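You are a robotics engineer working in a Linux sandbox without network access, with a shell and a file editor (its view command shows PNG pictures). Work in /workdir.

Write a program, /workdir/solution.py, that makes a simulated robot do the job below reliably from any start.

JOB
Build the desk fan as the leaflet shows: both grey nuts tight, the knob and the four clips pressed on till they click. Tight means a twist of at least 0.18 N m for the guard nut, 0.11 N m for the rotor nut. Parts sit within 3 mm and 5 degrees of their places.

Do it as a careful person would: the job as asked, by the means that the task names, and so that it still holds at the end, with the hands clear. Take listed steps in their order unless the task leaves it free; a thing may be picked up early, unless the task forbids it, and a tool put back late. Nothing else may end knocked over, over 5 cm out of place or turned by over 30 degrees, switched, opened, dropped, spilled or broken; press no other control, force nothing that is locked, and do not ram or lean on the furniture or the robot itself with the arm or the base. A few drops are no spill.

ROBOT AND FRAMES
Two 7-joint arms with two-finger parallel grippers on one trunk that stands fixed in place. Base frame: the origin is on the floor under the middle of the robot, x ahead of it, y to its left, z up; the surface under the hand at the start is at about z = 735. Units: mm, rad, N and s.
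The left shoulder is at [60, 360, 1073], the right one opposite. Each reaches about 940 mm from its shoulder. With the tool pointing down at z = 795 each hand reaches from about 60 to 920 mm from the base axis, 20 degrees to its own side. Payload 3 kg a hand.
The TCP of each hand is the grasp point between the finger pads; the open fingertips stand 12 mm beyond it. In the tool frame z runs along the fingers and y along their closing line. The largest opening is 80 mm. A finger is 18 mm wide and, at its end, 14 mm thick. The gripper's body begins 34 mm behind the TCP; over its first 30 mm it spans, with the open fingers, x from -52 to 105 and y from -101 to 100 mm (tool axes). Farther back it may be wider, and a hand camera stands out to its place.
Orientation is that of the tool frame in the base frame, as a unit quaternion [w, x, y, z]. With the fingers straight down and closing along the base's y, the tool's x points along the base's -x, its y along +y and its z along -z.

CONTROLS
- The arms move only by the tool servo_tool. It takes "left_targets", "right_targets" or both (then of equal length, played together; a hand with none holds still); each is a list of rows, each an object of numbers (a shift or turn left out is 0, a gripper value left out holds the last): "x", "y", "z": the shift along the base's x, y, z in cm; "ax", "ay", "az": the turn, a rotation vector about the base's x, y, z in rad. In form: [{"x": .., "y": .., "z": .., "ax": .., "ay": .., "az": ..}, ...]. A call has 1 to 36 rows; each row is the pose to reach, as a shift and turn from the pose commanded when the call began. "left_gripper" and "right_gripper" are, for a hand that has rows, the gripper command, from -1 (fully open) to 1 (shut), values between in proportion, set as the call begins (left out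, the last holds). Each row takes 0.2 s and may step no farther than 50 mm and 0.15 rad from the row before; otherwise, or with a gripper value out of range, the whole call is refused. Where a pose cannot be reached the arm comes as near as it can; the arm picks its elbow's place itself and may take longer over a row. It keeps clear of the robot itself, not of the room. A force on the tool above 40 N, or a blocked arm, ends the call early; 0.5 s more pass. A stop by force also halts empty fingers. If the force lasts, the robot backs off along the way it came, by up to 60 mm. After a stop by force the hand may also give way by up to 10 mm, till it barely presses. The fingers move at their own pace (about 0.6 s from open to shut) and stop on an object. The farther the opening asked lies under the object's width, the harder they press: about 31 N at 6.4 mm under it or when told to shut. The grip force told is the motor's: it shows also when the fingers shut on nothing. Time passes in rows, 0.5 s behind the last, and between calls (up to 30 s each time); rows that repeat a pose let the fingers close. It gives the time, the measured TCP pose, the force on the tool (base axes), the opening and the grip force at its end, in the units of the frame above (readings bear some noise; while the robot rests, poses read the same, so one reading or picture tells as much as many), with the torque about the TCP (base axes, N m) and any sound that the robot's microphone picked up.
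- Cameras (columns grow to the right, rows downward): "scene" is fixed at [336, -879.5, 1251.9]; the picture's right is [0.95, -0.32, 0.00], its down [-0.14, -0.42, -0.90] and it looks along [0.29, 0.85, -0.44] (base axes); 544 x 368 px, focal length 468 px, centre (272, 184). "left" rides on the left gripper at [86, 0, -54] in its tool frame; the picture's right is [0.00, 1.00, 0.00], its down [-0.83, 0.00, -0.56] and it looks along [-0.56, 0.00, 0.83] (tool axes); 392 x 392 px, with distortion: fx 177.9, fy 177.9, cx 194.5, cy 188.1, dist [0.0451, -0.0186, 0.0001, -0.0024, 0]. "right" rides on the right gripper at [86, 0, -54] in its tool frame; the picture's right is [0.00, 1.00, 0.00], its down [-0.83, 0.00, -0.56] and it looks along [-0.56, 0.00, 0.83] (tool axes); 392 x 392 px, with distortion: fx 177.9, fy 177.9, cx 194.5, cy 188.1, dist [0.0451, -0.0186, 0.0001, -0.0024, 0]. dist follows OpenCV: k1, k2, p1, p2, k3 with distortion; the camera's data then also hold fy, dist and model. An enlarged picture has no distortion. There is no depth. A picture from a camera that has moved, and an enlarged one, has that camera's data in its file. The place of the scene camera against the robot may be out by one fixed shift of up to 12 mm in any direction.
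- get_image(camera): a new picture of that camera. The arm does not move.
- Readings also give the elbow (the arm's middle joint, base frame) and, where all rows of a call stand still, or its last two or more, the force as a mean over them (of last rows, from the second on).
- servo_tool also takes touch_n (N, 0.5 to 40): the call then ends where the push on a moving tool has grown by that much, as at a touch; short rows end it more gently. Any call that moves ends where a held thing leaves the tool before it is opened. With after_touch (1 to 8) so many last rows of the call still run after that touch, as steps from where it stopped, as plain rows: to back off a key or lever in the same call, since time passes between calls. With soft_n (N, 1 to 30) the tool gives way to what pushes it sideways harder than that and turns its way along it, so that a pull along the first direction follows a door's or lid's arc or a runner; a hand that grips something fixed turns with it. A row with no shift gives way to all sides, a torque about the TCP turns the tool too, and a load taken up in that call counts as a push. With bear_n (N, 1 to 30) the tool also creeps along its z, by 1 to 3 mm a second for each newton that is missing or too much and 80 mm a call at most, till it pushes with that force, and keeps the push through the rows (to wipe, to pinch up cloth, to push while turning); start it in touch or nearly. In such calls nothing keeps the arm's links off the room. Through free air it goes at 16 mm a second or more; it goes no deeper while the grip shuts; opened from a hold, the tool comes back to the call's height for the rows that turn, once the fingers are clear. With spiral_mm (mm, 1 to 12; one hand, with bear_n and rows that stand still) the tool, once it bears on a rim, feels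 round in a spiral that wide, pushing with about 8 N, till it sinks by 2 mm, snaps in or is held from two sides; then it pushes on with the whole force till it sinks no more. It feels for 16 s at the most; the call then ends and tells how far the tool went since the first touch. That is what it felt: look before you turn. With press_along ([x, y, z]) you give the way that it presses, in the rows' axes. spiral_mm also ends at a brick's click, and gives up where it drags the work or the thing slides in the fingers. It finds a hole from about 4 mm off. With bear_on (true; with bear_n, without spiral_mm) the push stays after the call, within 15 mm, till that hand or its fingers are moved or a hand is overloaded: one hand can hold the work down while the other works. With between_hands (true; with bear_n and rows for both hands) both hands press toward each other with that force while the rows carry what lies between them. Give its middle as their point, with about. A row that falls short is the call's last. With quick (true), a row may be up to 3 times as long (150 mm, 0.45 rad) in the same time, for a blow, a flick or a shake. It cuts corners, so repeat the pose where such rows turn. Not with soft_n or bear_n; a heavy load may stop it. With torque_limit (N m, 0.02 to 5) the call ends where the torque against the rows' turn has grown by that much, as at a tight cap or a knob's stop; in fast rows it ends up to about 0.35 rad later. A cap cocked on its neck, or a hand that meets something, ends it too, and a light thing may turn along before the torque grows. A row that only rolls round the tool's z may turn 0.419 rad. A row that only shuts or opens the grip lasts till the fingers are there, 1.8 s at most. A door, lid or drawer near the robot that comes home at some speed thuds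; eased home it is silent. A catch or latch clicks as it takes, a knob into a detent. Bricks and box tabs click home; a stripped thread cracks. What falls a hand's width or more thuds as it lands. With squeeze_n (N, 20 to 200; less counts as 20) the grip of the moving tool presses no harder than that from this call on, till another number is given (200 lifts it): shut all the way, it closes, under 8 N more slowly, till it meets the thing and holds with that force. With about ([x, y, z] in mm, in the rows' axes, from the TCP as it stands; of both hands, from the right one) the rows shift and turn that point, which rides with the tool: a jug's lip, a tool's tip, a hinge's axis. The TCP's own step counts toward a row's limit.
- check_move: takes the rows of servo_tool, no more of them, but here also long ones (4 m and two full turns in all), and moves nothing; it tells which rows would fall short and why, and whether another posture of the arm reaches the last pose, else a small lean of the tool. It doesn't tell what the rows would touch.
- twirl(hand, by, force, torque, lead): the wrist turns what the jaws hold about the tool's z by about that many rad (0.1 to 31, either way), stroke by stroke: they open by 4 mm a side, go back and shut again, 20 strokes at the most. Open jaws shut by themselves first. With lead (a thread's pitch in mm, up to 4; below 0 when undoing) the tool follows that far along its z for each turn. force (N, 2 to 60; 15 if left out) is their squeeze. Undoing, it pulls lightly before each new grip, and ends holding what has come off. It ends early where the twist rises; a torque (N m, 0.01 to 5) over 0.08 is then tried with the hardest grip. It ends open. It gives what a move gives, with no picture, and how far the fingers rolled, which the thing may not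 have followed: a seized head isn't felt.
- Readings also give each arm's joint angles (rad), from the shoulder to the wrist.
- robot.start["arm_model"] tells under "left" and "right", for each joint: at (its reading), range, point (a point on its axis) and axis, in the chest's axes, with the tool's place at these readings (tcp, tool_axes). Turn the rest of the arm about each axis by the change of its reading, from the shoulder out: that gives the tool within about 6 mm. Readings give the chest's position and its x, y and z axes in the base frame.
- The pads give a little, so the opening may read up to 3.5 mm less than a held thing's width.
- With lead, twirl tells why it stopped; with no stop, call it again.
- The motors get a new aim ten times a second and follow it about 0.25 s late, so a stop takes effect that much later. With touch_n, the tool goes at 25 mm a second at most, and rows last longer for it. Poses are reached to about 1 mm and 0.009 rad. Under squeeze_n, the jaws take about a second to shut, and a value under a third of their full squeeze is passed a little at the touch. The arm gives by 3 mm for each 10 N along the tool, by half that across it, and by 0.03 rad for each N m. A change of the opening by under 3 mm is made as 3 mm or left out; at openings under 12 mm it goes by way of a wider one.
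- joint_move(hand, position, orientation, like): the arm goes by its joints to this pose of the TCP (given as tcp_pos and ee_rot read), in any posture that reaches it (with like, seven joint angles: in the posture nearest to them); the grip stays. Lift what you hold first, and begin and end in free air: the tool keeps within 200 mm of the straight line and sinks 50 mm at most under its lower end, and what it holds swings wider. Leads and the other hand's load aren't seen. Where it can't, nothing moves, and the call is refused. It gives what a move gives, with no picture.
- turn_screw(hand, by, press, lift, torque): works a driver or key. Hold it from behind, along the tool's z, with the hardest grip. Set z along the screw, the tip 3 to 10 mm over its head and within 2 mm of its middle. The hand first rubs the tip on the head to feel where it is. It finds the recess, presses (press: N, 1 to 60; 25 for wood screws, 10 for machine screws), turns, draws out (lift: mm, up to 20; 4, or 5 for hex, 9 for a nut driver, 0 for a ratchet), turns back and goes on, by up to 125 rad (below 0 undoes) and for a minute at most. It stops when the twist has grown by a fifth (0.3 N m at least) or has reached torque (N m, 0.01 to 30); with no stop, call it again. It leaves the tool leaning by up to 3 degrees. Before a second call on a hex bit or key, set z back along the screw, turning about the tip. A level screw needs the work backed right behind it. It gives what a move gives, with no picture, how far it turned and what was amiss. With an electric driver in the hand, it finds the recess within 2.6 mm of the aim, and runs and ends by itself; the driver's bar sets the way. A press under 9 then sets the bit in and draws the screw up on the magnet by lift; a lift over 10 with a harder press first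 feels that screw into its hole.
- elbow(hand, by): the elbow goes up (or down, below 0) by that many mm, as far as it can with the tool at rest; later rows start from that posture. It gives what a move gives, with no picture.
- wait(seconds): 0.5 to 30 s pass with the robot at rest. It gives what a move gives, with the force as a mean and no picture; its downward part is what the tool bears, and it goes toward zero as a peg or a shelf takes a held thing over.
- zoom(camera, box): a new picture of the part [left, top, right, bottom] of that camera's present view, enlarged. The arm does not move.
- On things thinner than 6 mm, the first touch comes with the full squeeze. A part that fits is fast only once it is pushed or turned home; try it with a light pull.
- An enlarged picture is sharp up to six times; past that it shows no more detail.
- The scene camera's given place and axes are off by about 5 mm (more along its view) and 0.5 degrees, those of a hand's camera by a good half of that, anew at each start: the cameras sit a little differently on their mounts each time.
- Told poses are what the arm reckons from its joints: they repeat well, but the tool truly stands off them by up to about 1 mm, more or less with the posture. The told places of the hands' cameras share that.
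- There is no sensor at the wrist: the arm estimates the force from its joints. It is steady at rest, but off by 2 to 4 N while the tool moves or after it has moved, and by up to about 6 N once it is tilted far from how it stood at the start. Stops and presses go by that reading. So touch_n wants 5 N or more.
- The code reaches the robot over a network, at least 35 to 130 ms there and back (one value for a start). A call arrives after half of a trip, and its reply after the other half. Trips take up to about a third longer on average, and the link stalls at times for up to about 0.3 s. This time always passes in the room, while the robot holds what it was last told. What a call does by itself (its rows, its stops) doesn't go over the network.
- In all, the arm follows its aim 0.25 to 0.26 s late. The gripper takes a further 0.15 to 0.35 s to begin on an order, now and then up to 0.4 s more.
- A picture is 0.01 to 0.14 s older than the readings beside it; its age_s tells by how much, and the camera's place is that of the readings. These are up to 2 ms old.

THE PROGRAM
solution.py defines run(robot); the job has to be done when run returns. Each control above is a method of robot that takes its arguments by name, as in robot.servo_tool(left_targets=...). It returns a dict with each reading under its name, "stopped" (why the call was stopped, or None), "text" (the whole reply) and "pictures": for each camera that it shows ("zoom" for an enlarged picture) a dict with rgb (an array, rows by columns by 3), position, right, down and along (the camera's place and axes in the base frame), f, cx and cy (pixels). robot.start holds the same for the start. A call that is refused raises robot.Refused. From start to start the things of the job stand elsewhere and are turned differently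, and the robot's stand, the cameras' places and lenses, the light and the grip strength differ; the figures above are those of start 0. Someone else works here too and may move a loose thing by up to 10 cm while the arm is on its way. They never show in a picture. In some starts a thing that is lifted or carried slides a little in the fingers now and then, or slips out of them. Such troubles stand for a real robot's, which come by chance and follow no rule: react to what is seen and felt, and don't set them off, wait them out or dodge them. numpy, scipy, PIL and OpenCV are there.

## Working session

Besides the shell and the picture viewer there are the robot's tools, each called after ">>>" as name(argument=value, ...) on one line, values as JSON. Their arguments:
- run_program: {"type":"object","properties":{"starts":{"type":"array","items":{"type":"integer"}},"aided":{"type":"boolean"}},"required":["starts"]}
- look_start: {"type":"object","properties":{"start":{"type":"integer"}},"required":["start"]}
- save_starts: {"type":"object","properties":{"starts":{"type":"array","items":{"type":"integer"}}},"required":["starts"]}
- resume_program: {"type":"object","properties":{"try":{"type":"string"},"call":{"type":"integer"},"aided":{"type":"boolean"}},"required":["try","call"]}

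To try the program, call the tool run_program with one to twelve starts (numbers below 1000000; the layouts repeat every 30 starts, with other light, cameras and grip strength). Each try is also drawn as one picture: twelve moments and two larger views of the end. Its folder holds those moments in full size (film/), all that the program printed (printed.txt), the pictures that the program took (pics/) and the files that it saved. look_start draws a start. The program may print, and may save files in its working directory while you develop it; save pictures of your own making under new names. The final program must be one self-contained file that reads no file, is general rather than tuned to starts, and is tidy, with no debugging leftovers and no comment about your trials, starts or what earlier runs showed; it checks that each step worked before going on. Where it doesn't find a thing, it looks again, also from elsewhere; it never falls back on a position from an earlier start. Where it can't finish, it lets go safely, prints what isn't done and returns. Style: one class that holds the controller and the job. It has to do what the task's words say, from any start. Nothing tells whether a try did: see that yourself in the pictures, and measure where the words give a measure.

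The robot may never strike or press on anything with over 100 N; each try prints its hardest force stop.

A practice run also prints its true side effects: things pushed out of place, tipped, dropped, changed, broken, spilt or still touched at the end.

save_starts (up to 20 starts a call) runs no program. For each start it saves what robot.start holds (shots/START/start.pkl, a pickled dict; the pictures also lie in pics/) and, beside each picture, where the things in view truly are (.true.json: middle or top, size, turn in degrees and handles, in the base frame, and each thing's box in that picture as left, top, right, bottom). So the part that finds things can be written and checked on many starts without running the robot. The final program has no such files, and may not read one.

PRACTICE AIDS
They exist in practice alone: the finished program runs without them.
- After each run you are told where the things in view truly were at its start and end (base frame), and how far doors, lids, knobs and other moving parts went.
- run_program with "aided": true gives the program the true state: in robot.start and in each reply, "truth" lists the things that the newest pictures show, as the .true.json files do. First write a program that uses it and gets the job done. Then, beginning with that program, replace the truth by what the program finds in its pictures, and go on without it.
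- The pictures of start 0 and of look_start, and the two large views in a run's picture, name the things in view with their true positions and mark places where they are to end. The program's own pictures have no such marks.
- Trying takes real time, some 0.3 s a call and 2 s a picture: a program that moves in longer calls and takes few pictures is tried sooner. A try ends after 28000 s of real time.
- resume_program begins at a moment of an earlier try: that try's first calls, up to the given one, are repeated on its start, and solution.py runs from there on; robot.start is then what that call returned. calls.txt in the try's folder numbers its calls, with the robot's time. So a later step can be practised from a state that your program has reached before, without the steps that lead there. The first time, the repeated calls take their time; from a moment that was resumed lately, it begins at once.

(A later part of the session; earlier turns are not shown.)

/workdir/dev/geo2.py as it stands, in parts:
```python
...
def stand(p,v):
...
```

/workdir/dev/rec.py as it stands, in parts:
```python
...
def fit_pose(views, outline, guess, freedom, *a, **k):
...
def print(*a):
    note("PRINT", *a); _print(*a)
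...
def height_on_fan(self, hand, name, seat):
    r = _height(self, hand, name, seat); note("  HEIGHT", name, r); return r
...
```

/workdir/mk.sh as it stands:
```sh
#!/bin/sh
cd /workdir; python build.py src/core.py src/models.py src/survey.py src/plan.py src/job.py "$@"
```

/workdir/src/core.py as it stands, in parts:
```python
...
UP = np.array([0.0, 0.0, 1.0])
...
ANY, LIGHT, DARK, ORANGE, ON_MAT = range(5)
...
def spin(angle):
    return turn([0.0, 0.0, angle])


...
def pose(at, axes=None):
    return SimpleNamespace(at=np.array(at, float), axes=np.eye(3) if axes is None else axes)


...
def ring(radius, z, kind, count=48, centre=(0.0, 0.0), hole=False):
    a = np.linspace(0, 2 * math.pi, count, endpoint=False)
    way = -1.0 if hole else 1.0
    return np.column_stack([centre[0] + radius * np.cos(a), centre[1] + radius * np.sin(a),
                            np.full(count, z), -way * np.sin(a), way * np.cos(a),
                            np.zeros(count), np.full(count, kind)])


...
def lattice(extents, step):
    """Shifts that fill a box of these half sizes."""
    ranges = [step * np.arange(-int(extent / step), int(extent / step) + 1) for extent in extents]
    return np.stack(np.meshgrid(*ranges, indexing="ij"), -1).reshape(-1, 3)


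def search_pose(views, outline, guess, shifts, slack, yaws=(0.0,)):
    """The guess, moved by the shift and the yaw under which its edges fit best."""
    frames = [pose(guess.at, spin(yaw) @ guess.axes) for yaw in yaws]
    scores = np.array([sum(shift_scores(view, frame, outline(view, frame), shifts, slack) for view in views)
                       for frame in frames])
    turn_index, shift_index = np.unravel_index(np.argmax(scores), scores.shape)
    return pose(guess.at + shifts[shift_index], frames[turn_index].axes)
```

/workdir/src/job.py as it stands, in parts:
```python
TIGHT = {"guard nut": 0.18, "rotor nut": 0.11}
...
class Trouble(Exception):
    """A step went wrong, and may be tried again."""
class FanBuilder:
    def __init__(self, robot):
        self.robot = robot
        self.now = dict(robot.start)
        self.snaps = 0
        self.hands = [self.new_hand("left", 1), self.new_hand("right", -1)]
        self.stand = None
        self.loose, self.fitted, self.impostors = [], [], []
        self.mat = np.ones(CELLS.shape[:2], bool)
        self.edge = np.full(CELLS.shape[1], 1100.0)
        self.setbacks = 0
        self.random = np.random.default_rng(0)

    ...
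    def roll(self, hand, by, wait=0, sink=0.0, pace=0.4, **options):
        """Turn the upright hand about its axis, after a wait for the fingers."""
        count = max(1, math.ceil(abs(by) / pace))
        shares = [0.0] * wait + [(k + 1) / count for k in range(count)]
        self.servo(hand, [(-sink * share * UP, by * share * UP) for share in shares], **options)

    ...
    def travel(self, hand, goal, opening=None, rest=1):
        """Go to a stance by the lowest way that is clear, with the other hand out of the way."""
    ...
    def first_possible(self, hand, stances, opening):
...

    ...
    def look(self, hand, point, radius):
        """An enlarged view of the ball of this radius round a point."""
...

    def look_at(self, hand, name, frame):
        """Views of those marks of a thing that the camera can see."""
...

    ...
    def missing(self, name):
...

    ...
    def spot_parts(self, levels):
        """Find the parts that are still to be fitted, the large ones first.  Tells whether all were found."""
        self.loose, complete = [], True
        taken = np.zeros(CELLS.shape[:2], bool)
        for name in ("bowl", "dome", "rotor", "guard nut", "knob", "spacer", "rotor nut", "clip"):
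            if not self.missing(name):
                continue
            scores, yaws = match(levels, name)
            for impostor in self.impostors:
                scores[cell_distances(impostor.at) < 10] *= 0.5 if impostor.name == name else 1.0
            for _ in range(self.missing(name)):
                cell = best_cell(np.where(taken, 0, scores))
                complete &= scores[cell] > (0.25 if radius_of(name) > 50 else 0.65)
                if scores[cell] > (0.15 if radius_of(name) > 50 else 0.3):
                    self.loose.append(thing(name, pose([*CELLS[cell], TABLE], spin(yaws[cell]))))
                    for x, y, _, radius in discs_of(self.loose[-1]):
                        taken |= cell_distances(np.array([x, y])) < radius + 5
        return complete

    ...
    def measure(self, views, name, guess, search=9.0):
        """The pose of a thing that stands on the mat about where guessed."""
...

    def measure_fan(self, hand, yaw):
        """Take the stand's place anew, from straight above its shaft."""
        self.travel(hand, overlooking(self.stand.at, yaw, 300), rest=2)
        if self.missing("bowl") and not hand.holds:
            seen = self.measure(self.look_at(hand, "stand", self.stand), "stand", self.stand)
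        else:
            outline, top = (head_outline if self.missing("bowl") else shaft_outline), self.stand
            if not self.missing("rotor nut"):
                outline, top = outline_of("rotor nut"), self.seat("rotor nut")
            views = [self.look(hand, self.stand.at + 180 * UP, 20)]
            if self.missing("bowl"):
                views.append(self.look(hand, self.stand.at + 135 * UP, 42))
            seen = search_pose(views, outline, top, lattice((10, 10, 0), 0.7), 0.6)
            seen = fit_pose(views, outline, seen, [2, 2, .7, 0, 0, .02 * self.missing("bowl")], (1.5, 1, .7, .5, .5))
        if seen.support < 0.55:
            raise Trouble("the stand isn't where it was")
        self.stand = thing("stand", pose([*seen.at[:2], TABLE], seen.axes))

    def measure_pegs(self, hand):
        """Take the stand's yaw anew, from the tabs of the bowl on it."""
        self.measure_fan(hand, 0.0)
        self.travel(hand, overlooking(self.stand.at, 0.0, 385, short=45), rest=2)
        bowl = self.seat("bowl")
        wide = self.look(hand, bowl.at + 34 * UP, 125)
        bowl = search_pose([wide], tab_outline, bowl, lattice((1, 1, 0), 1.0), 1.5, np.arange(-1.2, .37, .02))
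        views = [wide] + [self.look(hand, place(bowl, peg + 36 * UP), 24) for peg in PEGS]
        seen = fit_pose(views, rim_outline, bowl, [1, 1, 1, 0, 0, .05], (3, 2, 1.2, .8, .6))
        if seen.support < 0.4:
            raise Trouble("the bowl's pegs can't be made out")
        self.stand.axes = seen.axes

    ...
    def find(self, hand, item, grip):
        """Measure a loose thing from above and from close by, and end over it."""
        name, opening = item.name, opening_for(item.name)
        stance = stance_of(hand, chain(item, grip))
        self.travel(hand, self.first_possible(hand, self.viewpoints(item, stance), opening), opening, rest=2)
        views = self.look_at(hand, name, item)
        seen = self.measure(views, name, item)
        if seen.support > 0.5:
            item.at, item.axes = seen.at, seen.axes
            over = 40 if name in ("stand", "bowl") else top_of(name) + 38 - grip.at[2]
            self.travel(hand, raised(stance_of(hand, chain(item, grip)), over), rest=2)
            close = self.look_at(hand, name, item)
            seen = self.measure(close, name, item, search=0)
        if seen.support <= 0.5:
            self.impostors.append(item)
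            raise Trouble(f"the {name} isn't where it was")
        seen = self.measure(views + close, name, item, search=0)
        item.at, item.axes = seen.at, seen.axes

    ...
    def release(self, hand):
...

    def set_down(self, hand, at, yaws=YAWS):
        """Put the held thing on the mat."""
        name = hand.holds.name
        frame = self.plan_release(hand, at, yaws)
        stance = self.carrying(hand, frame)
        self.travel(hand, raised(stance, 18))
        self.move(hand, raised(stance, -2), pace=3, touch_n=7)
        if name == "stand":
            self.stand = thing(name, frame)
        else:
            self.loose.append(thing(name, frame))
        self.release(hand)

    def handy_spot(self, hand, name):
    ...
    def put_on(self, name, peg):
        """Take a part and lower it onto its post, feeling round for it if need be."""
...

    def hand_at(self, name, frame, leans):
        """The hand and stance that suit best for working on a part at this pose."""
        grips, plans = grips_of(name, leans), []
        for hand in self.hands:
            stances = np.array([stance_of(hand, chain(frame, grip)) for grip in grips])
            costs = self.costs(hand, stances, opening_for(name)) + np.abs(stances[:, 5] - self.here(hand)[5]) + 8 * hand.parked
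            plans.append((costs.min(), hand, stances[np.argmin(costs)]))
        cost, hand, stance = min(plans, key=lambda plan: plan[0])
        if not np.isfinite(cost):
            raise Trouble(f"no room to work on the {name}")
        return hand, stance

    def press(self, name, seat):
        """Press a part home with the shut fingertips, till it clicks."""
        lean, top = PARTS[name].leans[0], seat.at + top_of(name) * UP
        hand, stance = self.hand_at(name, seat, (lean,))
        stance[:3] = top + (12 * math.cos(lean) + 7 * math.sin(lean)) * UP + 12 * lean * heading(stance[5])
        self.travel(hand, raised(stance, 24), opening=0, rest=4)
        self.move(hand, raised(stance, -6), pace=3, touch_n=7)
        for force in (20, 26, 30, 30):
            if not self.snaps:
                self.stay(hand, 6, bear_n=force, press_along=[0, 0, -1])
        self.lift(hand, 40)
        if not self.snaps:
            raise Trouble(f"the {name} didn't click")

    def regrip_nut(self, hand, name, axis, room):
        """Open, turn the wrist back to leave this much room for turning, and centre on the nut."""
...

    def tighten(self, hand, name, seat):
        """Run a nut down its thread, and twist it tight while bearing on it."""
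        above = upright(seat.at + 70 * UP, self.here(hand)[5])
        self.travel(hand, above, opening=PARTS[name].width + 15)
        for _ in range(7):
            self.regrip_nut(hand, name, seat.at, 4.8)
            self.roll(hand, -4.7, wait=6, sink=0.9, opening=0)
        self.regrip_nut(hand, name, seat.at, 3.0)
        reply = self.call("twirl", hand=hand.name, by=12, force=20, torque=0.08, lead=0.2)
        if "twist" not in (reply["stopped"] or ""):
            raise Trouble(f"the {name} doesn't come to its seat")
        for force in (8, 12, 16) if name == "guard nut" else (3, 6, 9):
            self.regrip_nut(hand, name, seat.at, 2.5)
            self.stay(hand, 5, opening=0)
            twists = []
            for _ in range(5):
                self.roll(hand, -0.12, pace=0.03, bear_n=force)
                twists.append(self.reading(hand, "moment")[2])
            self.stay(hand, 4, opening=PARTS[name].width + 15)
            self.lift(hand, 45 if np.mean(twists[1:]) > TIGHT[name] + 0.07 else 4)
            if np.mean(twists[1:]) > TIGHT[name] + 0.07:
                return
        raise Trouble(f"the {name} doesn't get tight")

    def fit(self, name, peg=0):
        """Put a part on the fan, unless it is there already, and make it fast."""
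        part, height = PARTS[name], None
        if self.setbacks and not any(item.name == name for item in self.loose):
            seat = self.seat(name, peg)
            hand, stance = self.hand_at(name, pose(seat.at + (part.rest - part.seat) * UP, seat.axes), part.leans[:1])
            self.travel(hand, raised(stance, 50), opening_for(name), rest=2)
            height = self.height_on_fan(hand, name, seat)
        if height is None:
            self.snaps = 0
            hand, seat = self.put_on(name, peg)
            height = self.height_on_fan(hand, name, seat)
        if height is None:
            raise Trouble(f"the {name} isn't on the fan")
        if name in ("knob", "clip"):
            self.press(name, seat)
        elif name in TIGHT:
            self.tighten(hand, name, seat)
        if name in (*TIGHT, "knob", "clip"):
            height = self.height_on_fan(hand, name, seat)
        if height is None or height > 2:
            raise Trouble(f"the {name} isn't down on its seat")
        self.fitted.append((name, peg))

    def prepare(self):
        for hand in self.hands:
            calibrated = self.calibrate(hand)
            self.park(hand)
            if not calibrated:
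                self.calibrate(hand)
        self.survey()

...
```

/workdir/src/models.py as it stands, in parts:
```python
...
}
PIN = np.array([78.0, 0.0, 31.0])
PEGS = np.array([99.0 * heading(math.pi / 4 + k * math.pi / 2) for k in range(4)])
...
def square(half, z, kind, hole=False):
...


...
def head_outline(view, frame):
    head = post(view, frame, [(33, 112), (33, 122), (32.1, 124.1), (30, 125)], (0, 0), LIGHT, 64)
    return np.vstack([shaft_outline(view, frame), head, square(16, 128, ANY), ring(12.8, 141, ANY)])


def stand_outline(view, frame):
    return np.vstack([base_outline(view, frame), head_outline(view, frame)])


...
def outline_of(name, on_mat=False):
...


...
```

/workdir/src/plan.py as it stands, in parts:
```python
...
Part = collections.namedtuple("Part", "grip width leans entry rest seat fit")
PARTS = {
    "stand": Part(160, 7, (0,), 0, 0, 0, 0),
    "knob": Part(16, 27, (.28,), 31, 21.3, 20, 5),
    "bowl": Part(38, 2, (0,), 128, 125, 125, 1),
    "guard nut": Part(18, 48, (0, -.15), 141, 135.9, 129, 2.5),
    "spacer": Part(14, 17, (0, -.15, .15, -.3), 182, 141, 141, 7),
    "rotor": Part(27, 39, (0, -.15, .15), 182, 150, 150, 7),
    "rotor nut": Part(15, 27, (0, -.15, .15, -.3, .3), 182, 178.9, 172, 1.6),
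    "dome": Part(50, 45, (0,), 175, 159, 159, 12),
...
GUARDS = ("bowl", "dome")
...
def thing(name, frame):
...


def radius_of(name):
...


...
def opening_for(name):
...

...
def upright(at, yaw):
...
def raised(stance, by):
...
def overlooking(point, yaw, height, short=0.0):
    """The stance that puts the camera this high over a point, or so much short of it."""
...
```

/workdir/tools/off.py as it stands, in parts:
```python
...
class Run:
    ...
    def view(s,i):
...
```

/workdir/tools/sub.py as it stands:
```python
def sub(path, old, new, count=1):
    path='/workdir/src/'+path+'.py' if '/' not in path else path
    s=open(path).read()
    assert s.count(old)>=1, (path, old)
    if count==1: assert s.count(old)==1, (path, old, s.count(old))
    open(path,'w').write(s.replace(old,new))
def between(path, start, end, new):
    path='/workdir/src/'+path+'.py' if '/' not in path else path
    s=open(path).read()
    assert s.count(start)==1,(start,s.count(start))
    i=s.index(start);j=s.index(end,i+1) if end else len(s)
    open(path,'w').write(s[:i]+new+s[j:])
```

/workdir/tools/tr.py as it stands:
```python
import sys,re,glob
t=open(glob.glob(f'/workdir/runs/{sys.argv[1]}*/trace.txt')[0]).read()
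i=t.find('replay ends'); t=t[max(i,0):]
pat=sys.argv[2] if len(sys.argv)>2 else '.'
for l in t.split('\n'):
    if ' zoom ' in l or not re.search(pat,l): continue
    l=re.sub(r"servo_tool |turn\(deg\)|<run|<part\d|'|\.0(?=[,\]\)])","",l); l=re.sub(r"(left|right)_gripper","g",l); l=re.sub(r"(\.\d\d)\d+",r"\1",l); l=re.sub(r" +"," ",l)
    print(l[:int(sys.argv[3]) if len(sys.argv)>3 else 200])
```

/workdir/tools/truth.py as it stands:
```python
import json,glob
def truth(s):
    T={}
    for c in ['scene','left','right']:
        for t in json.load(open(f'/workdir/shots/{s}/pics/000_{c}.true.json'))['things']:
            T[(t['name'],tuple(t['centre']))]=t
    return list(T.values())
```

View /workdir/v/b.png

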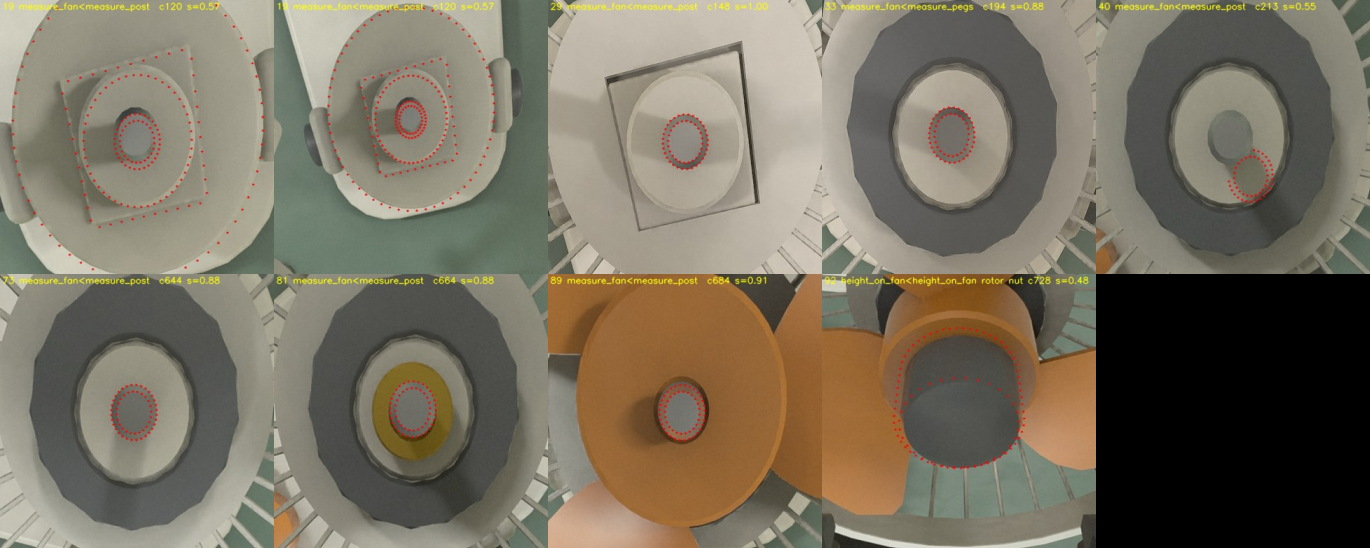

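```bash
cd /workdir && python - <<'EOF'
exec(open('/workdir/tools/sub.py').read())
sub('models','''PIN = np.array(''','''# The rings (radius, z) that show round the fan's axis from above, once this part is on.
CROWNS = {
    "bowl": [(4, 180), (13.4, 141), (35, 129)],
    "guard nut": [(4, 180), (14.3, 140), (24.5, 140)],
    "spacer": [(4, 180), (8.8, 150), (14.3, 140), (24.5, 140)],
    "rotor": [(4.3, 176), (19.4, 172)],
    "rotor nut": [(13.4, 188), (19.4, 172)],
}
PIN = np.array(''')
sub('models','''def stand_outline(''','''def crown_outline(name):
    rings = np.vstack([ring(radius, z, ANY) for radius, z in CROWNS[name]])
    return lambda view, frame: rings


def stand_outline(''')
sub('models','square(16, 128, ANY), ring(12.8, 141, ANY)])','square(16, 128, ANY), ring(13.4, 141, ANY)])')
between('job','    def measure_fan(','    def measure_pegs(','''    def measure_fan(self, hand, yaw):
        """Take the stand's place anew, from straight above its shaft."""
        self.travel(hand, overlooking(self.stand.at, yaw, 300), rest=2)
        crowns = [name for name, _ in self.fitted if name in CROWNS]
        if not crowns and not hand.holds:
            self.stand.axes = self.measure(self.look_at(hand, "stand", self.stand), "stand", self.stand).axes
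        views = [self.look(hand, self.stand.at + z * UP, radius) for z, radius in ((180, 20), (135, 45))]
        outline = crown_outline(crowns[-1]) if crowns else head_outline
        seen = search_pose(views, outline, self.stand, lattice((12, 12, 0), 0.8), 0.8)
        seen = fit_pose(views, outline, seen, [2, 2, 0, 0, 0, 0 if crowns else .02], (1.5, 1, .7, .5))
        if self.missing("rotor nut") and seen.support > 0.35:
            seen = fit_pose(views[:1], shaft_outline, seen, [1, 1, 0, 0, 0, 0], (1.5, 1, .7, .5, .5))
        if seen.support < 0.6:
            raise Trouble("the stand isn't where it was")
        self.stand = thing("stand", seen)

''')
sub('job','''        if seen.support > 0.5:
            item.at, item.axes = seen.at, seen.axes''','''        least = 0.4 if name == "stand" else 0.55
        if seen.support > least:
            item.at, item.axes = seen.at, seen.axes''')
sub('job','if seen.support <= 0.5:\n            self.impostors','if seen.support <= least:\n            self.impostors')
sub('job','''                self.release(hand)
                return hand, seat''','''                self.offered = True
                self.release(hand)
                return hand, seat''')
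sub('job','''    def hand_at(self''','''    def inspect(self, name, seat):
        """Look for a part on the fan, from above and then from aside.  Moves the seat to it and tells its height."""
        part, outline, opening = PARTS[name], outline_of(name), opening_for(name)
        rest = pose(seat.at + (part.rest - part.seat) * UP, seat.axes)
        hand, stance = self.hand_at(name, rest, part.leans[:1])
        heights = (210, 260) if name in GUARDS else (130, 190, 250)
        self.travel(hand, self.first_possible(hand, [overlooking(seat.at, stance[5], z) for z in heights], opening), opening, rest=2)
        views = self.look_at(hand, name, seat)
        seen = search_pose(views, outline, seat, lattice((9, 9, 0), 0.8), 0.8)
        seen = fit_pose(views, outline, seen, [2, 2, 4, 0, 0, .05 * (name in GUARDS)], (2, 1.2, .8, .5))
        if seen.support < 0.5:
            return None
        shift = (seen.at - seat.at) * [1, 1, 0]
        self.travel(hand, raised(stance + [*shift, 0, 0, 0], 50), rest=2)
        height = self.height_on_fan(hand, name, pose(seat.at + shift, seen.axes))
        if height is not None:
            seat.at = seat.at + shift
        return height

    def hand_at(self''')
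between('job','    def tighten(','        self.regrip_nut(hand, name, seat.at, 3.0)','''    def tighten(self, name, seat):
        """Run a nut down its thread, and twist it tight while bearing on it."""
        hand, stance = self.hand_at(name, pose(seat.at + 7 * UP), (0,))
        self.travel(hand, upright(seat.at + 70 * UP, stance[5]), opening=PARTS[name].width + 15)
        while self.strokes < 7:
            self.regrip_nut(hand, name, seat.at, 4.8)
            self.strokes += 1
            self.roll(hand, -4.7, wait=6, sink=0.9, opening=0)
''')
between('job','    def fit(self','    def prepare(','''    def fit(self, name, peg=0):
        """Put a part on the fan, unless it is there already, and make it fast."""
        seat, height = self.seat(name, peg), None
        if self.setbacks and (self.offered or not any(item.name == name for item in self.loose)):
            height = self.inspect(name, seat)
        if height is None:
            self.snaps = self.strokes = 0
            hand, seat = self.put_on(name, peg)
            height = self.height_on_fan(hand, name, seat)
        if height is None:
            raise Trouble(f"the {name} isn't on the fan")
        if name in TIGHT:
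            self.tighten(name, seat)
            height = self.inspect(name, seat)
            self.stand.at[:2] = seat.at[:2]
        elif name in ("knob", "clip"):
            height = self.height_on_fan(self.press(name, seat), name, seat)
        if height is None or height > 2:
            raise Trouble(f"the {name} isn't down on its seat")
        self.fitted.append((name, peg))
        self.offered, self.snaps, self.strokes = False, 0, 0

''')
sub('job','''            raise Trouble(f"the {name} didn't click")
''','''            raise Trouble(f"the {name} didn't click")
        return hand
''')
sub('job','''        self.snaps = 0
        self.hands''','''        self.offered, self.snaps, self.strokes = False, 0, 0
        self.hands''')
sub('plan','"rotor nut": Part(15, 27, (0, -.15, .15, -.3, .3), 182, 178.9, 172, 1.6)','"rotor nut": Part(15, 27, (0, -.15, .15, -.3, .3), 182, 178.9, 172, 1.2)')
sub('job','complete &= scores[cell] > (0.25 if radius_of(name) > 50 else 0.65)','complete &= scores[cell] > (0.45 if radius_of(name) > 50 else 0.65)')
EOF
./mk.sh dev/rec.py; cat > dev/mf0.py <<'EOF'
exec(open('/workdir/tools/off.py').read())
r=Run('031')
for c,stage in ((120,None),(148,'bowl'),(194,'guard nut'),(213,'guard nut'),(664,'spacer'),(684,'rotor')):
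    idx=[i for i in (c-1,c) if r.L[i][0]=='zoom' and (i==c or stage is None)]
    views=[r.view(i) for i in idx]
    st=pose([412,2,735],spin(math.radians(168.4)))
    outline=crown_outline(stage) if stage else head_outline
    a=search_pose(views,outline,st,lattice((12,12,0),.8),.8)
    b=fit_pose(views,outline,a,[2,2,0,0,0,0 if stage else .02],(1.5,1,.7,.5))
    d=fit_pose(views[:1],shaft_outline,b,[1,1,0,0,0,0],(1.5,1,.7,.5,.5))
    print(c,stage,a.at,b.at,round(b.support,2),d.at,round(d.support,2))
EOF
python dev/mf0.py
```

```text
built
120 None [418.4  -2.8 735. ] [417.91  -2.91 735.  ] 0.58 [417.19  -2.93 735.  ] 0.95
148 bowl [416.8  -2.8 735. ] [417.2   -2.54 735.  ] 0.65 [417.19  -2.53 735.  ] 1.0
194 guard nut [417.6  -3.6 735. ] [417.52  -3.5  735.  ] 0.9 [417.52  -3.5  735.  ] 0.88
213 guard nut [416.8  -3.6 735. ] [416.91  -3.08 735.  ] 0.97 [416.91  -3.06 735.  ] 0.93
664 spacer [416.8  -2.8 735. ] [416.67  -2.83 735.  ] 0.95 [416.79  -2.81 735.  ] 0.89
684 rotor [416.8  -3.6 735. ] [417.06  -3.67 735.  ] 0.82 [417.25  -3.68 735.  ] 0.91
```

```bash
cd /workdir && python - <<'EOF'
exec(open('/workdir/tools/sub.py').read())
sub('job','''            self.stand.axes = self.measure(self.look_at(hand, "stand", self.stand), "stand", self.stand).axes
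''','''            seen = self.measure(self.look_at(hand, "stand", self.stand), "stand", self.stand)
            if seen.support < 0.4:
                raise Trouble("the stand isn't where it was")
            self.stand = thing("stand", seen)
''')
EOF
./mk.sh dev/rec.py
```

```text
built
```

>>> run_program(starts=[25,14,10], aided=true)

```text
start 25: the program ran to its end; ended at 544 s after 399 calls; force stops 0; side effects: none; picture: runs/032_start25/film.png
truly, at the start (base frame, mm): fan stand middle [714.0, -23.0, 826.0], turned -89.0 degrees; bowl guard middle [689.0, 222.0, 760.0], turned 67.0 degrees; shaft spacer middle [655.0, -263.0, 739.0], turned -64.0 degrees; fan rotor middle [939.0, 249.0, 746.0], turned 78.0 degrees; domed guard middle [482.0, -205.0, 758.0], turned -158.0 degrees; speed knob middle [519.0, -23.0, 743.0], turned 64.0 degrees; guard nut middle [800.0, -132.0, 741.0], turned -104.0 degrees; rotor nut middle [786.0, -214.0, 743.0], turned -171.0 degrees; guard clip middle [727.0, -276.0, 744.0], turned 6.0 degrees; guard clip middle [741.0, -216.0, 744.0], turned -38.0 degrees; guard clip middle [797.0, 62.0, 744.0], turned 85.0 degrees; guard clip middle [731.0, 77.0, 744.0], turned -19.0 degrees; suitcase wheel middle [600.0, -399.0, 741.0], turned -90.0 degrees; suitcase wheel middle [686.0, -399.0, 741.0], turned -90.0 degrees; suitcase wheel middle [600.0, -485.0, 741.0], turned -90.0 degrees; suitcase wheel middle [686.0, -485.0, 741.0], turned -90.0 degrees
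truly, at the end (base frame, mm): fan stand middle [714.0, -23.0, 826.0], turned -89.0 degrees; bowl guard middle [689.0, 222.0, 760.0], turned 67.0 degrees; shaft spacer middle [655.0, -263.0, 739.0], turned -64.0 degrees; fan rotor middle [939.0, 249.0, 746.0], turned 78.0 degrees; domed guard middle [482.0, -205.0, 758.0], turned -158.0 degrees; speed knob middle [519.0, -23.0, 743.0], turned 64.0 degrees; guard nut middle [800.0, -132.0, 741.0], turned -104.0 degrees; rotor nut middle [786.0, -214.0, 743.0], turned -171.0 degrees; guard clip middle [727.0, -276.0, 744.0], turned 6.0 degrees; guard clip middle [741.0, -216.0, 744.0], turned -38.0 degrees; guard clip middle [797.0, 62.0, 744.0], turned 85.0 degrees; guard clip middle [731.0, 77.0, 744.0], turned -19.0 degrees; folded teal t-shirt middle [558.0, 570.0, 766.0], turned -89.0 degrees; brush tray middle [357.0, 565.0, 744.0], turned -90.0 degrees; folded grey t-shirt middle [550.0, 562.0, 745.0], turned -91.0 degrees; suitcase wheel middle [600.0, -399.0, 741.0], turned -90.0 degrees
Setback at 67 s: no room for the hand.
Setback at 133 s: no room for the hand.
Setback at 198 s: no room for the hand.
Setback at 264 s: no room for the hand.
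Setback at 331 s: no room for the hand.
Setback at 397 s: no room for the hand.
Setback at 464 s: no room for the hand.
Setback at 530 s: no room for the hand.
Not done: placing the stand, knob, bowl, guard nut, finding the pegs, spacer, rotor, rotor nut, finding the pegs, dome, clip 1, clip 2, clip 3, clip 4.

start 14: the program ran to its end; ended at 995 s after 665 calls; force stops 0; side effects: none; picture: runs/032_start14/film.png
truly, at the start (base frame, mm): fan stand middle [662.0, -64.0, 826.0], turned -89.0 degrees; bowl guard middle [569.0, 176.0, 760.0], turned -76.0 degrees; shaft spacer middle [715.0, 49.0, 739.0], turned -111.0 degrees; fan rotor middle [912.0, 185.0, 746.0], turned -93.0 degrees; domed guard middle [538.0, -258.0, 758.0], turned -80.0 degrees; speed knob middle [790.0, -83.0, 743.0], turned 55.0 degrees; guard nut middle [792.0, -151.0, 741.0], turned 179.0 degrees; rotor nut middle [778.0, 86.0, 743.0], turned 65.0 degrees; guard clip middle [846.0, 22.0, 744.0], turned 104.0 degrees; guard clip middle [732.0, -248.0, 744.0], turned 99.0 degrees; guard clip middle [720.0, -186.0, 744.0], turned 112.0 degrees; guard clip middle [801.0, -278.0, 744.0], turned 14.0 degrees; suitcase wheel middle [600.0, -449.0, 741.0], turned -90.0 degrees; suitcase wheel middle [686.0, -449.0, 741.0], turned -90.0 degrees; suitcase wheel middle [600.0, -535.0, 741.0], turned -90.0 degrees; suitcase wheel middle [686.0, -535.0, 741.0], turned -90.0 degrees
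truly, at the end (base frame, mm): 
Setback at 341 s: the spacer has slid in the fingers.
Setback at 501 s: the rotor nut slipped out of the fingers.
Setback at 547 s: the rotor nut sits badly in the fingers.
While putting a part down: the rotor nut slipped out of the fingers.
Setback at 584 s: the rotor nut isn't where it was.
Setback at 738 s: the rotor nut doesn't go on.
Setback at 782 s: the rotor nut isn't where it was.
Setback at 852 s: the rotor nut isn't where it was.
Setback at 919 s: the rotor nut isn't where it was.
Setback at 988 s: the rotor nut isn't where it was.
Not done: rotor nut, finding the pegs, dome, clip 1, clip 2, clip 3, clip 4.

start 10: the program ran to its end; ended at 522 s after 348 calls; force stops 0; side effects: none; picture: runs/032_start10/film.png
truly, at the start (base frame, mm): fan stand middle [638.0, -86.0, 826.0], turned -87.0 degrees; bowl guard middle [374.0, -23.0, 760.0], turned -178.0 degrees; shaft spacer middle [622.0, 133.0, 739.0], turned 119.0 degrees; fan rotor middle [822.0, 148.0, 746.0], turned 1.0 degrees; domed guard middle [564.0, -305.0, 758.0], turned -90.0 degrees; speed knob middle [797.0, -117.0, 743.0], turned 109.0 degrees; guard nut middle [698.0, 31.0, 741.0], turned -56.0 degrees; rotor nut middle [588.0, -186.0, 743.0], turned 110.0 degrees; guard clip middle [696.0, -284.0, 744.0], turned -178.0 degrees; guard clip middle [704.0, -177.0, 744.0], turned -18.0 degrees; guard clip middle [690.0, -394.0, 744.0], turned -131.0 degrees; guard clip middle [656.0, -178.0, 744.0], turned 106.0 degrees; folded teal t-shirt middle [508.0, 470.0, 766.0], turned -89.0 degrees; folded grey t-shirt middle [500.0, 462.0, 745.0], turned -91.0 degrees; suitcase wheel middle [550.0, -499.0, 741.0], turned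 -90.0 degrees; suitcase wheel middle [636.0, -499.0, 741.0], turned -90.0 degrees
truly, at the end (base frame, mm): fan stand middle [332.0, -395.0, 826.0], turned -101.0 degrees; bowl guard middle [374.0, -23.0, 760.0], turned -178.0 degrees; shaft spacer middle [622.0, 133.0, 739.0], turned 119.0 degrees; fan rotor middle [822.0, 148.0, 746.0], turned 1.0 degrees; domed guard middle [564.0, -305.0, 758.0], turned -90.0 degrees; speed knob middle [639.0, -97.0, 743.0], turned -161.0 degrees; guard nut middle [698.0, 31.0, 741.0], turned -56.0 degrees; rotor nut middle [588.0, -186.0, 743.0], turned 110.0 degrees; guard clip middle [696.0, -284.0, 744.0], turned -178.0 degrees; guard clip middle [704.0, -177.0, 744.0], turned -18.0 degrees; guard clip middle [690.0, -394.0, 744.0], turned -131.0 degrees; guard clip middle [656.0, -178.0, 744.0], turned 106.0 degrees; folded teal t-shirt middle [508.0, 470.0, 766.0], turned -89.0 degrees; folded grey t-shirt middle [500.0, 462.0, 745.0], turned -91.0 degrees; brush tray middle [307.0, 465.0, 744.0], turned -90.0 degrees; suitcase wheel middle [550.0, -499.0, 741.0], turned -90.0 degrees
Setback at 83 s: a pose was out of reach.
Setback at 153 s: a pose was out of reach.
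Setback at 208 s: a pose was out of reach.
Setback at 275 s: a pose was out of reach.
Setback at 332 s: a pose was out of reach.
Setback at 386 s: a pose was out of reach.
Setback at 443 s: a pose was out of reach.
Setback at 504 s: a pose was out of reach.
Not done: knob, bowl, guard nut, finding the pegs, spacer, rotor, rotor nut, finding the pegs, dome, clip 1, clip 2, clip 3, clip 4.
```

```bash
cd /workdir; ls -ld --time-style=full-iso runs/032*/ runs/032*/trace.txt runs/032*/fit000.jpg | awk '{print $7,$9}'; python tools/tr.py 032_start25 "STEP|SURVEY|PRINT|fit[0-9]|cpu" 330 | head -8; python tools/tr.py 032_start10 "STEP|SURVEY|PRINT|reach|cpu" 420 | head -14
```

```text
06:41:08.716896717 runs/032_start10/
06:30:25.325968031 runs/032_start10/fit000.jpg
06:40:50.030805405 runs/032_start10/trace.txt
06:50:00.720919156 runs/032_start14/
06:30:25.768305848 runs/032_start14/fit000.jpg
06:49:32.315641752 runs/032_start14/trace.txt
06:40:16.296894506 runs/032_start25/
06:30:25.556185786 runs/032_start25/fit000.jpg
06:40:03.791933162 runs/032_start25/trace.txt
==== STEP prepare t 0.0
 fit000 calibrate<prepare at [ 2.34 -0.65 -1.09] moved [0.39 0.35 0. ] [-0.07 0.1 -0.09] support 0.99
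 fit001 calibrate<prepare at [-3.22 0.31 2.73] moved [-0.15 0.31 -0.01] [ 0.01 -0.09 -0.02] support 0.99
SURVEY [(stand, 740, -20), (bowl, 687, 225), (dome, 480, -205), (rotor, 935, 247), (guard nut, 800, -132), (knob, 520, -22), (spacer, 655, -262), (rotor nut, 785, -212), (clip, 725, -275), (clip, 730, 77), (clip, 795, 62), (clip, 740, -215)]
==== STEP site_stand t 66.6
PRINT Setback at 67 s: no room for the hand.
SURVEY [(stand, 740, -20), (bowl, 687, 222), (dome, 480, -205), (rotor, 935, 247), (guard nut, 800, -132), (knob, 520, -22), (spacer, 655, -262), (rotor nut, 785, -212), (clip, 725, -275), (clip, 730, 77), (clip, 795, 62), (clip, 740, -215)]
PRINT Setback at 133 s: no room for the hand.
==== STEP prepare t 0.0
SURVEY [(stand, 662, -82), (bowl, 372, -22), (dome, 562, -307), (rotor, 820, 150), (guard nut, 697, 30), (knob, 797, -115), (spacer, 622, 132), (rotor nut, 587, -185), (clip, 655, -177), (clip, 705, -177), (clip, 687, -392), (clip, 695, -282)]
==== STEP site_stand t 32.0
==== STEP fit knob t 62.4
c66 t=82.8 r n=24 travel<measure_post<put_on | [380.5, -330.7, 910.7] F [-0.1, 0.3, 1.8] M [0.14, -0.03, 0.08] w 26.9 28.9 | right hand out of reach, approached as far as the arm can: row 17 (row 17: the arm would meet the robots body; short by 38.0 mm and 0.01 rad)
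PRINT Setback at 83 s: a pose was out of reach.
SURVEY [(stand, 357, -395), (bowl, 372, -22), (dome, 562, -307), (rotor, 820, 150), (guard nut, 697, 30), (knob, 520, -130), (spacer, 622, 132), (rotor nut, 587, -185), (clip, 705, -177), (clip, 655, -177), (clip, 695, -285), (clip, 687, -392)]
c107 t=152.8 r n=23 travel<measure_post<put_on | [342.3, -324.2, 895.9] F [0.3, 1.3, 0.2] M [-0.07, -0.05, 0.05] w 27.2 29.1 | right hand out of reach, approached as far as the arm can: row 22 (row 22: joint 4 at its end (1 is at the shoulder); short by 7.0 mm and 0.05 rad)
PRINT Setback at 153 s: a pose was out of reach.
SURVEY [(stand, 357, -400), (bowl, 372, -22), (dome, 562, -307), (rotor, 820, 150), (guard nut, 697, 32), (knob, 620, -102), (spacer, 622, 132), (rotor nut, 587, -185), (clip, 655, -177), (clip, 705, -177), (clip, 695, -282), (clip, 687, -392)]
c145 t=208.4 r n=21 travel<measure_post<put_on | [365.9, -315, 910.5] F [0.7, 0.5, 1] M [0.14, 0.06, 0.01] w 26.9 29.4 | right hand out of reach, approached as far as the arm can: row 13 (row 13: joint 4 at its end (1 is at the shoulder); short by 4.0 mm and 0.0 rad)
PRINT Setback at 208 s: a pose was out of reach.
SURVEY [(stand, 357, -400), (bowl, 375, -22), (dome, 562, -307), (rotor, 820, 150), (guard nut, 697, 32), (knob, 560, -102), (spacer, 622, 132), (rotor nut, 587, -185), (clip, 705, -177), (clip, 655, -177), (clip, 695, -285), (clip, 687, -392)]
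c186 t=275.4 r n=23 travel<measure_post<put_on | [344.9, -321.3, 896.4] F [-0.3, 0.4, 1.2] M [0.1, 0, 0.05] w 27.2 29.0 | right hand out of reach, approached as far as the arm can: row 22 (row 22: joint 4 at its end (1 is at the shoulder); short by 11.0 mm and 0.08 rad)
```

```bash
cd /workdir && python tools/tr.py 032_start14 "STEP|PRINT|HELD|HEIGHT|LOWERED|TRUE|drag|heard|cpu" 190 | head -130
```

```text
==== STEP prepare t 0.0
==== STEP site_stand t 32.9
 TRUE fan stand [396 -1 826] yaw -90 tilt 0
==== STEP fit knob t 63.2
 HELD knob [ 3.53 -0.18 16.16] model [ 2.87 0. 16.35] tilt 1.4
 TRUE speed knob [790 -83 768] yaw 55 tilt 0 rel [ 0.45 -0.35 8.92]
 HELD knob [ 3.53 -0.19 16.16] model [ 2.87 0. 16.35] tilt 1.4
 TRUE speed knob [343 0 800] yaw 32 tilt 1 rel [-0.43 -0.09 9.7 ]
 TRUE speed knob [344 -1 793] yaw 32 tilt 0 rel [-0.15 -0.66 8.79]
 HELD knob [ 4.08 0.34 16. ] model [ 2.87 0. 16.35] tilt 2.4
 LOWERED knob False [-0.18 0.01 29.2 ]
 LOWERED knob False [ 0.65 0.85 31.1 ]
 LOWERED knob True [ 0.25 0.14 21.9 ]
 TRUE speed knob [343 0 764] yaw 33 tilt 0
 HEIGHT knob 0.64
c86 t=109.6 r n=6 {bear_n: 20, press_along: [0, 0, -1]} press<fit<<module> | [345.7, -0.1, 785.2] F [-3.6, -6.8, 20.6] M [-0.04, 0.32, 0.01] w 0.0 26.7 | heard: snap
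 HEIGHT knob -0.68
==== STEP fit bowl t 110.7
 TRUE bowl guard [568 176 783] yaw -76 tilt 1 rel [ -0.4 -82.57 14.43]
 HELD bowl [ -1. -82.71 38.21] model [ -0.46 -82.48 38.37] tilt 0.5
 TRUE bowl guard [322 -68 967] yaw -90 tilt 1 rel [ -0.09 -82.82 14.65]
 TRUE bowl guard [420 0 957] yaw -90 tilt 2 rel [ -0.62 -83.54 15.28]
 HELD bowl [ -0.23 -82.43 39.94] model [ -1. -82.71 38.21] tilt 1.4
 TRUE bowl guard [421 0 901] yaw -90 tilt 1 rel [ -0.94 -82.88 15.98]
 HELD bowl [ -0.33 -82.51 40.22] model [ -0.23 -82.43 39.94] tilt 0.1
 TRUE bowl guard [421 0 885] yaw -90 tilt 0 rel [ -0.61 -82.81 14.97]
 HELD bowl [ -0.4 -82.72 39.65] model [ -0.33 -82.51 40.22] tilt 0.3
 LOWERED bowl True [ 0.02 0.46 124.75]
 HEIGHT bowl 0.32
==== STEP fit guard nut t 147.5
 HELD guard nut [ 0.58 0.27 16.9 ] model [-0.01 0. 16.9 ] tilt 0.6
 TRUE guard nut [ 792 -152 765] yaw 179 tilt 0 rel [ 1.45 0.54 11.9 ]
 HELD guard nut [ 0.3 0.05 16.91] model [-0.01 0. 16.9 ] tilt 0.6
 TRUE guard nut [350 46 970] yaw 179 tilt 0 rel [ 0.9 0.07 10.7 ]
 TRUE guard nut [421 -1 940] yaw 179 tilt 0 rel [ 0.71 0.32 11.2 ]
 HELD guard nut [ 0.21 -0.13 16.91] model [-0.01 0. 16.9 ] tilt 0.4
 LOWERED guard nut True [ 0.03 0.39 136.1 ]
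 TRUE guard nut [421 -1 877] yaw 179 tilt 0
 HEIGHT guard nut 6.49
 TRUE fan stand [396 0 826] yaw -94 tilt 0
 TRUE bowl guard [420 -2 885] yaw -94 tilt 0
 TRUE speed knob [343 4 763] yaw 28 tilt 0
 TRUE guard nut [421 -2 870] yaw 165 tilt 0
 HEIGHT guard nut -0.58
==== STEP check_pegs t 310.9
==== STEP fit spacer t 316.3
 HELD spacer [-1.79 0.07 14.3 ] model [-0.17 0. 14.3 ] tilt 0.2
 TRUE shaft spacer [715 49 764] yaw -110 tilt 0 rel [-1.09 0.75 9.9 ]
 HELD spacer [-1.8 0.09 14.3 ] model [-0.17 0. 14.3 ] tilt 0.3
 TRUE shaft spacer [367 -70 971] yaw -114 tilt 0 rel [-1.17 0.16 10.5 ]
 TRUE shaft spacer [421 -2 937] yaw -114 tilt 0 rel [-1.14 0.52 11. ]
 HELD spacer [-0.29 0.29 14.3 ] model [-0.17 0. 14.3 ] tilt 2.2
PRINT Setback at 341 s: the spacer has slid in the fingers.
 TRUE shaft spacer [645 104 739] yaw -87 tilt 0
 HELD spacer [-0.64 0.14 13.7 ] model [ 0.24 0. 13.7 ] tilt 0.2
 TRUE shaft spacer [645 103 764] yaw -87 tilt 0 rel [-0.8 -0.61 9.1 ]
 HELD spacer [-0.55 0.07 13.7 ] model [ 0.24 0. 13.7 ] tilt 0.5
 TRUE shaft spacer [478 -66 973] yaw -114 tilt 0 rel [-0.14 -0.14 8.6 ]
 TRUE shaft spacer [421 -2 939] yaw -114 tilt 0 rel [-0.28 -0.13 8.7 ]
 HELD spacer [-0.45 0.2 13.7 ] model [ 0.24 0. 13.7 ] tilt 0.5
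 LOWERED spacer True [ 0.22 -0.22 169.7 ]
 TRUE shaft spacer [421 -2 880] yaw -114 tilt 0
 HEIGHT spacer -0.06
==== STEP fit rotor t 408.3
c254 t=414.6 l n=24 {g: 1.0} travel<drag_rotor<take | [899.4, 190.7, 817] F [-1.5, 1.2, -1.7] M [-0.05, -0.19, -0.22] w 0.0 27.2 | 
 fit058 measure<drag_rotor rotor at [915.52 188.03 734.96] moved [-0.48 -0.47 -0.04] [0. 0. 0.] support 0.70
c256 t=418.3 l n=14 {touch_n: 6} drag_rotor<take<put_on | [901.7, 190.1, 772.5] F [-1.7, 1.7, 0.6] M [-0.03, 0.01, -0.08] w 0.0 27.6 | STOP stopped in row 14 (left hand): touch | 
c257 t=423.5 l n=23 {bear_n: 6, press_along: [0, 0, -1]} drag_rotor<take<put_on | [775.2, 215.7, 759.2] F [0.5, 2.1, 6.6] M [-0.03, -0.11, -0.19] w 0.0 27.3 | 
c258 t=424.5 l n=2 lift<drag_rotor<take | [774.2, 216.2, 794.2] F [-2.2, 2.1, -0.4] M [-0.07, -0.2, -0.25] w 0.0 27.0 | 
 TRUE fan rotor [814 199 746] yaw -99 tilt 0
 HELD rotor [-1.09 -0.01 26.4 ] model [-0.23 0. 26.4 ] tilt 0.9
 TRUE fan rotor [814 199 770] yaw -99 tilt 0 rel [-4.62 0.02 15.8 ]
 HELD rotor [-1.09 0.03 26.4 ] model [-0.23 0. 26.4 ] tilt 0.8
 TRUE fan rotor [353 -62 966] yaw -98 tilt 0 rel [-4.52 0.6 15.09]
 TRUE fan rotor [418 -4 946] yaw -98 tilt 0 rel [-4.46 0.01 14.5 ]
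 HELD rotor [-1.01 -0.02 26.4 ] model [-0.23 0. 26.4 ] tilt 1.3
 LOWERED rotor True [ -0.35 -0.43 149.6 ]
 TRUE fan rotor [418 -5 896] yaw -98 tilt 0
 HEIGHT rotor 0.12
==== STEP fit rotor nut t 486.1
 HELD rotor nut [ 1.46 0.12 14.01] model [-0.23 0. 14. ] tilt 1.4
 TRUE rotor nut [778 87 769] yaw 65 tilt 0 rel [-0.26 0.55 5.6 ]
 HELD rotor nut [ 0.9 0.36 14. ] model [-0.23 0. 14. ] tilt 0.6
c311 t=500.7 l n=17 travel<measure_fan<measure_post | [667.1, 54.5, 882.8] F [-1.2, 0.2, -2] M [-0.08, -0.16, -0.04] w 0.0 27.7 | STOP stopped in row 6 (left hand): the held thing left the t
PRINT Setback at 501 s: the rotor nut slipped out of the fingers.
 TRUE rotor nut [703 51 744] yaw -143 tilt 180 rel [0.13 0.28 6.7 ]
 HELD rotor nut [-2.29 0.3 15.59] model [ 0.34 0. 15.6 ] tilt 3.7
 TRUE rotor nut [704 50 744] yaw -151 tilt 180
PRINT Setback at 547 s: the rotor nut sits badly in the fingers.
PRINT While putting a part down: the rotor nut slipped out of the fingers.
PRINT Setback at 584 s: the rotor nut isnt where it was.
 HELD rotor nut [-2.37 0.38 14.9 ] model [ 0.06 0. 14.9 ] tilt 3.4
 TRUE rotor nut [704 50 768] yaw -151 tilt 180 rel [-0.49 0.63 6.7 ]
 HELD rotor nut [-2.26 0.44 14.9 ] model [ 0.06 0. 14.9 ] tilt 3.5
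 TRUE rotor nut [356 -59 975] yaw -152 tilt 179 rel [-0.37 1. 5.9 ]
 TRUE rotor nut [421 -1 943] yaw -152 tilt 180 rel [-0.58 0.3 6.2 ]
 HELD rotor nut [-2.28 0.23 14.91] model [ 0.06 0. 14.9 ] tilt 3.5
 LOWERED rotor nut False [ 0.57 -0.22 181.5 ]
 LOWERED rotor nut False [ -0.38 0.03 181.5 ]
 LOWERED rotor nut False [ -0.28 -0.38 181.5 ]
 LOWERED rotor nut False [ 0.28 0.02 181.6 ]
 LOWERED rotor nut False [ -0.3 -0.19 181.7 ]
 LOWERED rotor nut False [ 0.48 -0.71 181.6 ]
 LOWERED rotor nut False [ -0.34 0.36 181.5 ]
 LOWERED rotor nut False [ 0.54 -0.22 181.5 ]
 LOWERED rotor nut False [ 0.24 -0.22 181.6 ]
 LOWERED rotor nut False [ -0.35 0.09 181.6 ]
 LOWERED rotor nut False [ -0.01 -0.12 181.6 ]
 LOWERED rotor nut False [ 0.17 -0.55 181.5 ]
 LOWERED rotor nut False [ -0.06 0.12 181.6 ]
PRINT Setback at 738 s: the rotor nut doesnt go on.
PRINT Setback at 782 s: the rotor nut isnt where it was.
PRINT Setback at 852 s: the rotor nut isnt where it was.
PRINT Setback at 919 s: the rotor nut isnt where it was.
PRINT Setback at 988 s: the rotor nut isnt where it was.
PRINT Not done: rotor nut, finding the pegs, dome, clip 1, clip 2, clip 3, clip 4.
cpu 56.4 calls 665 t 994.9
```

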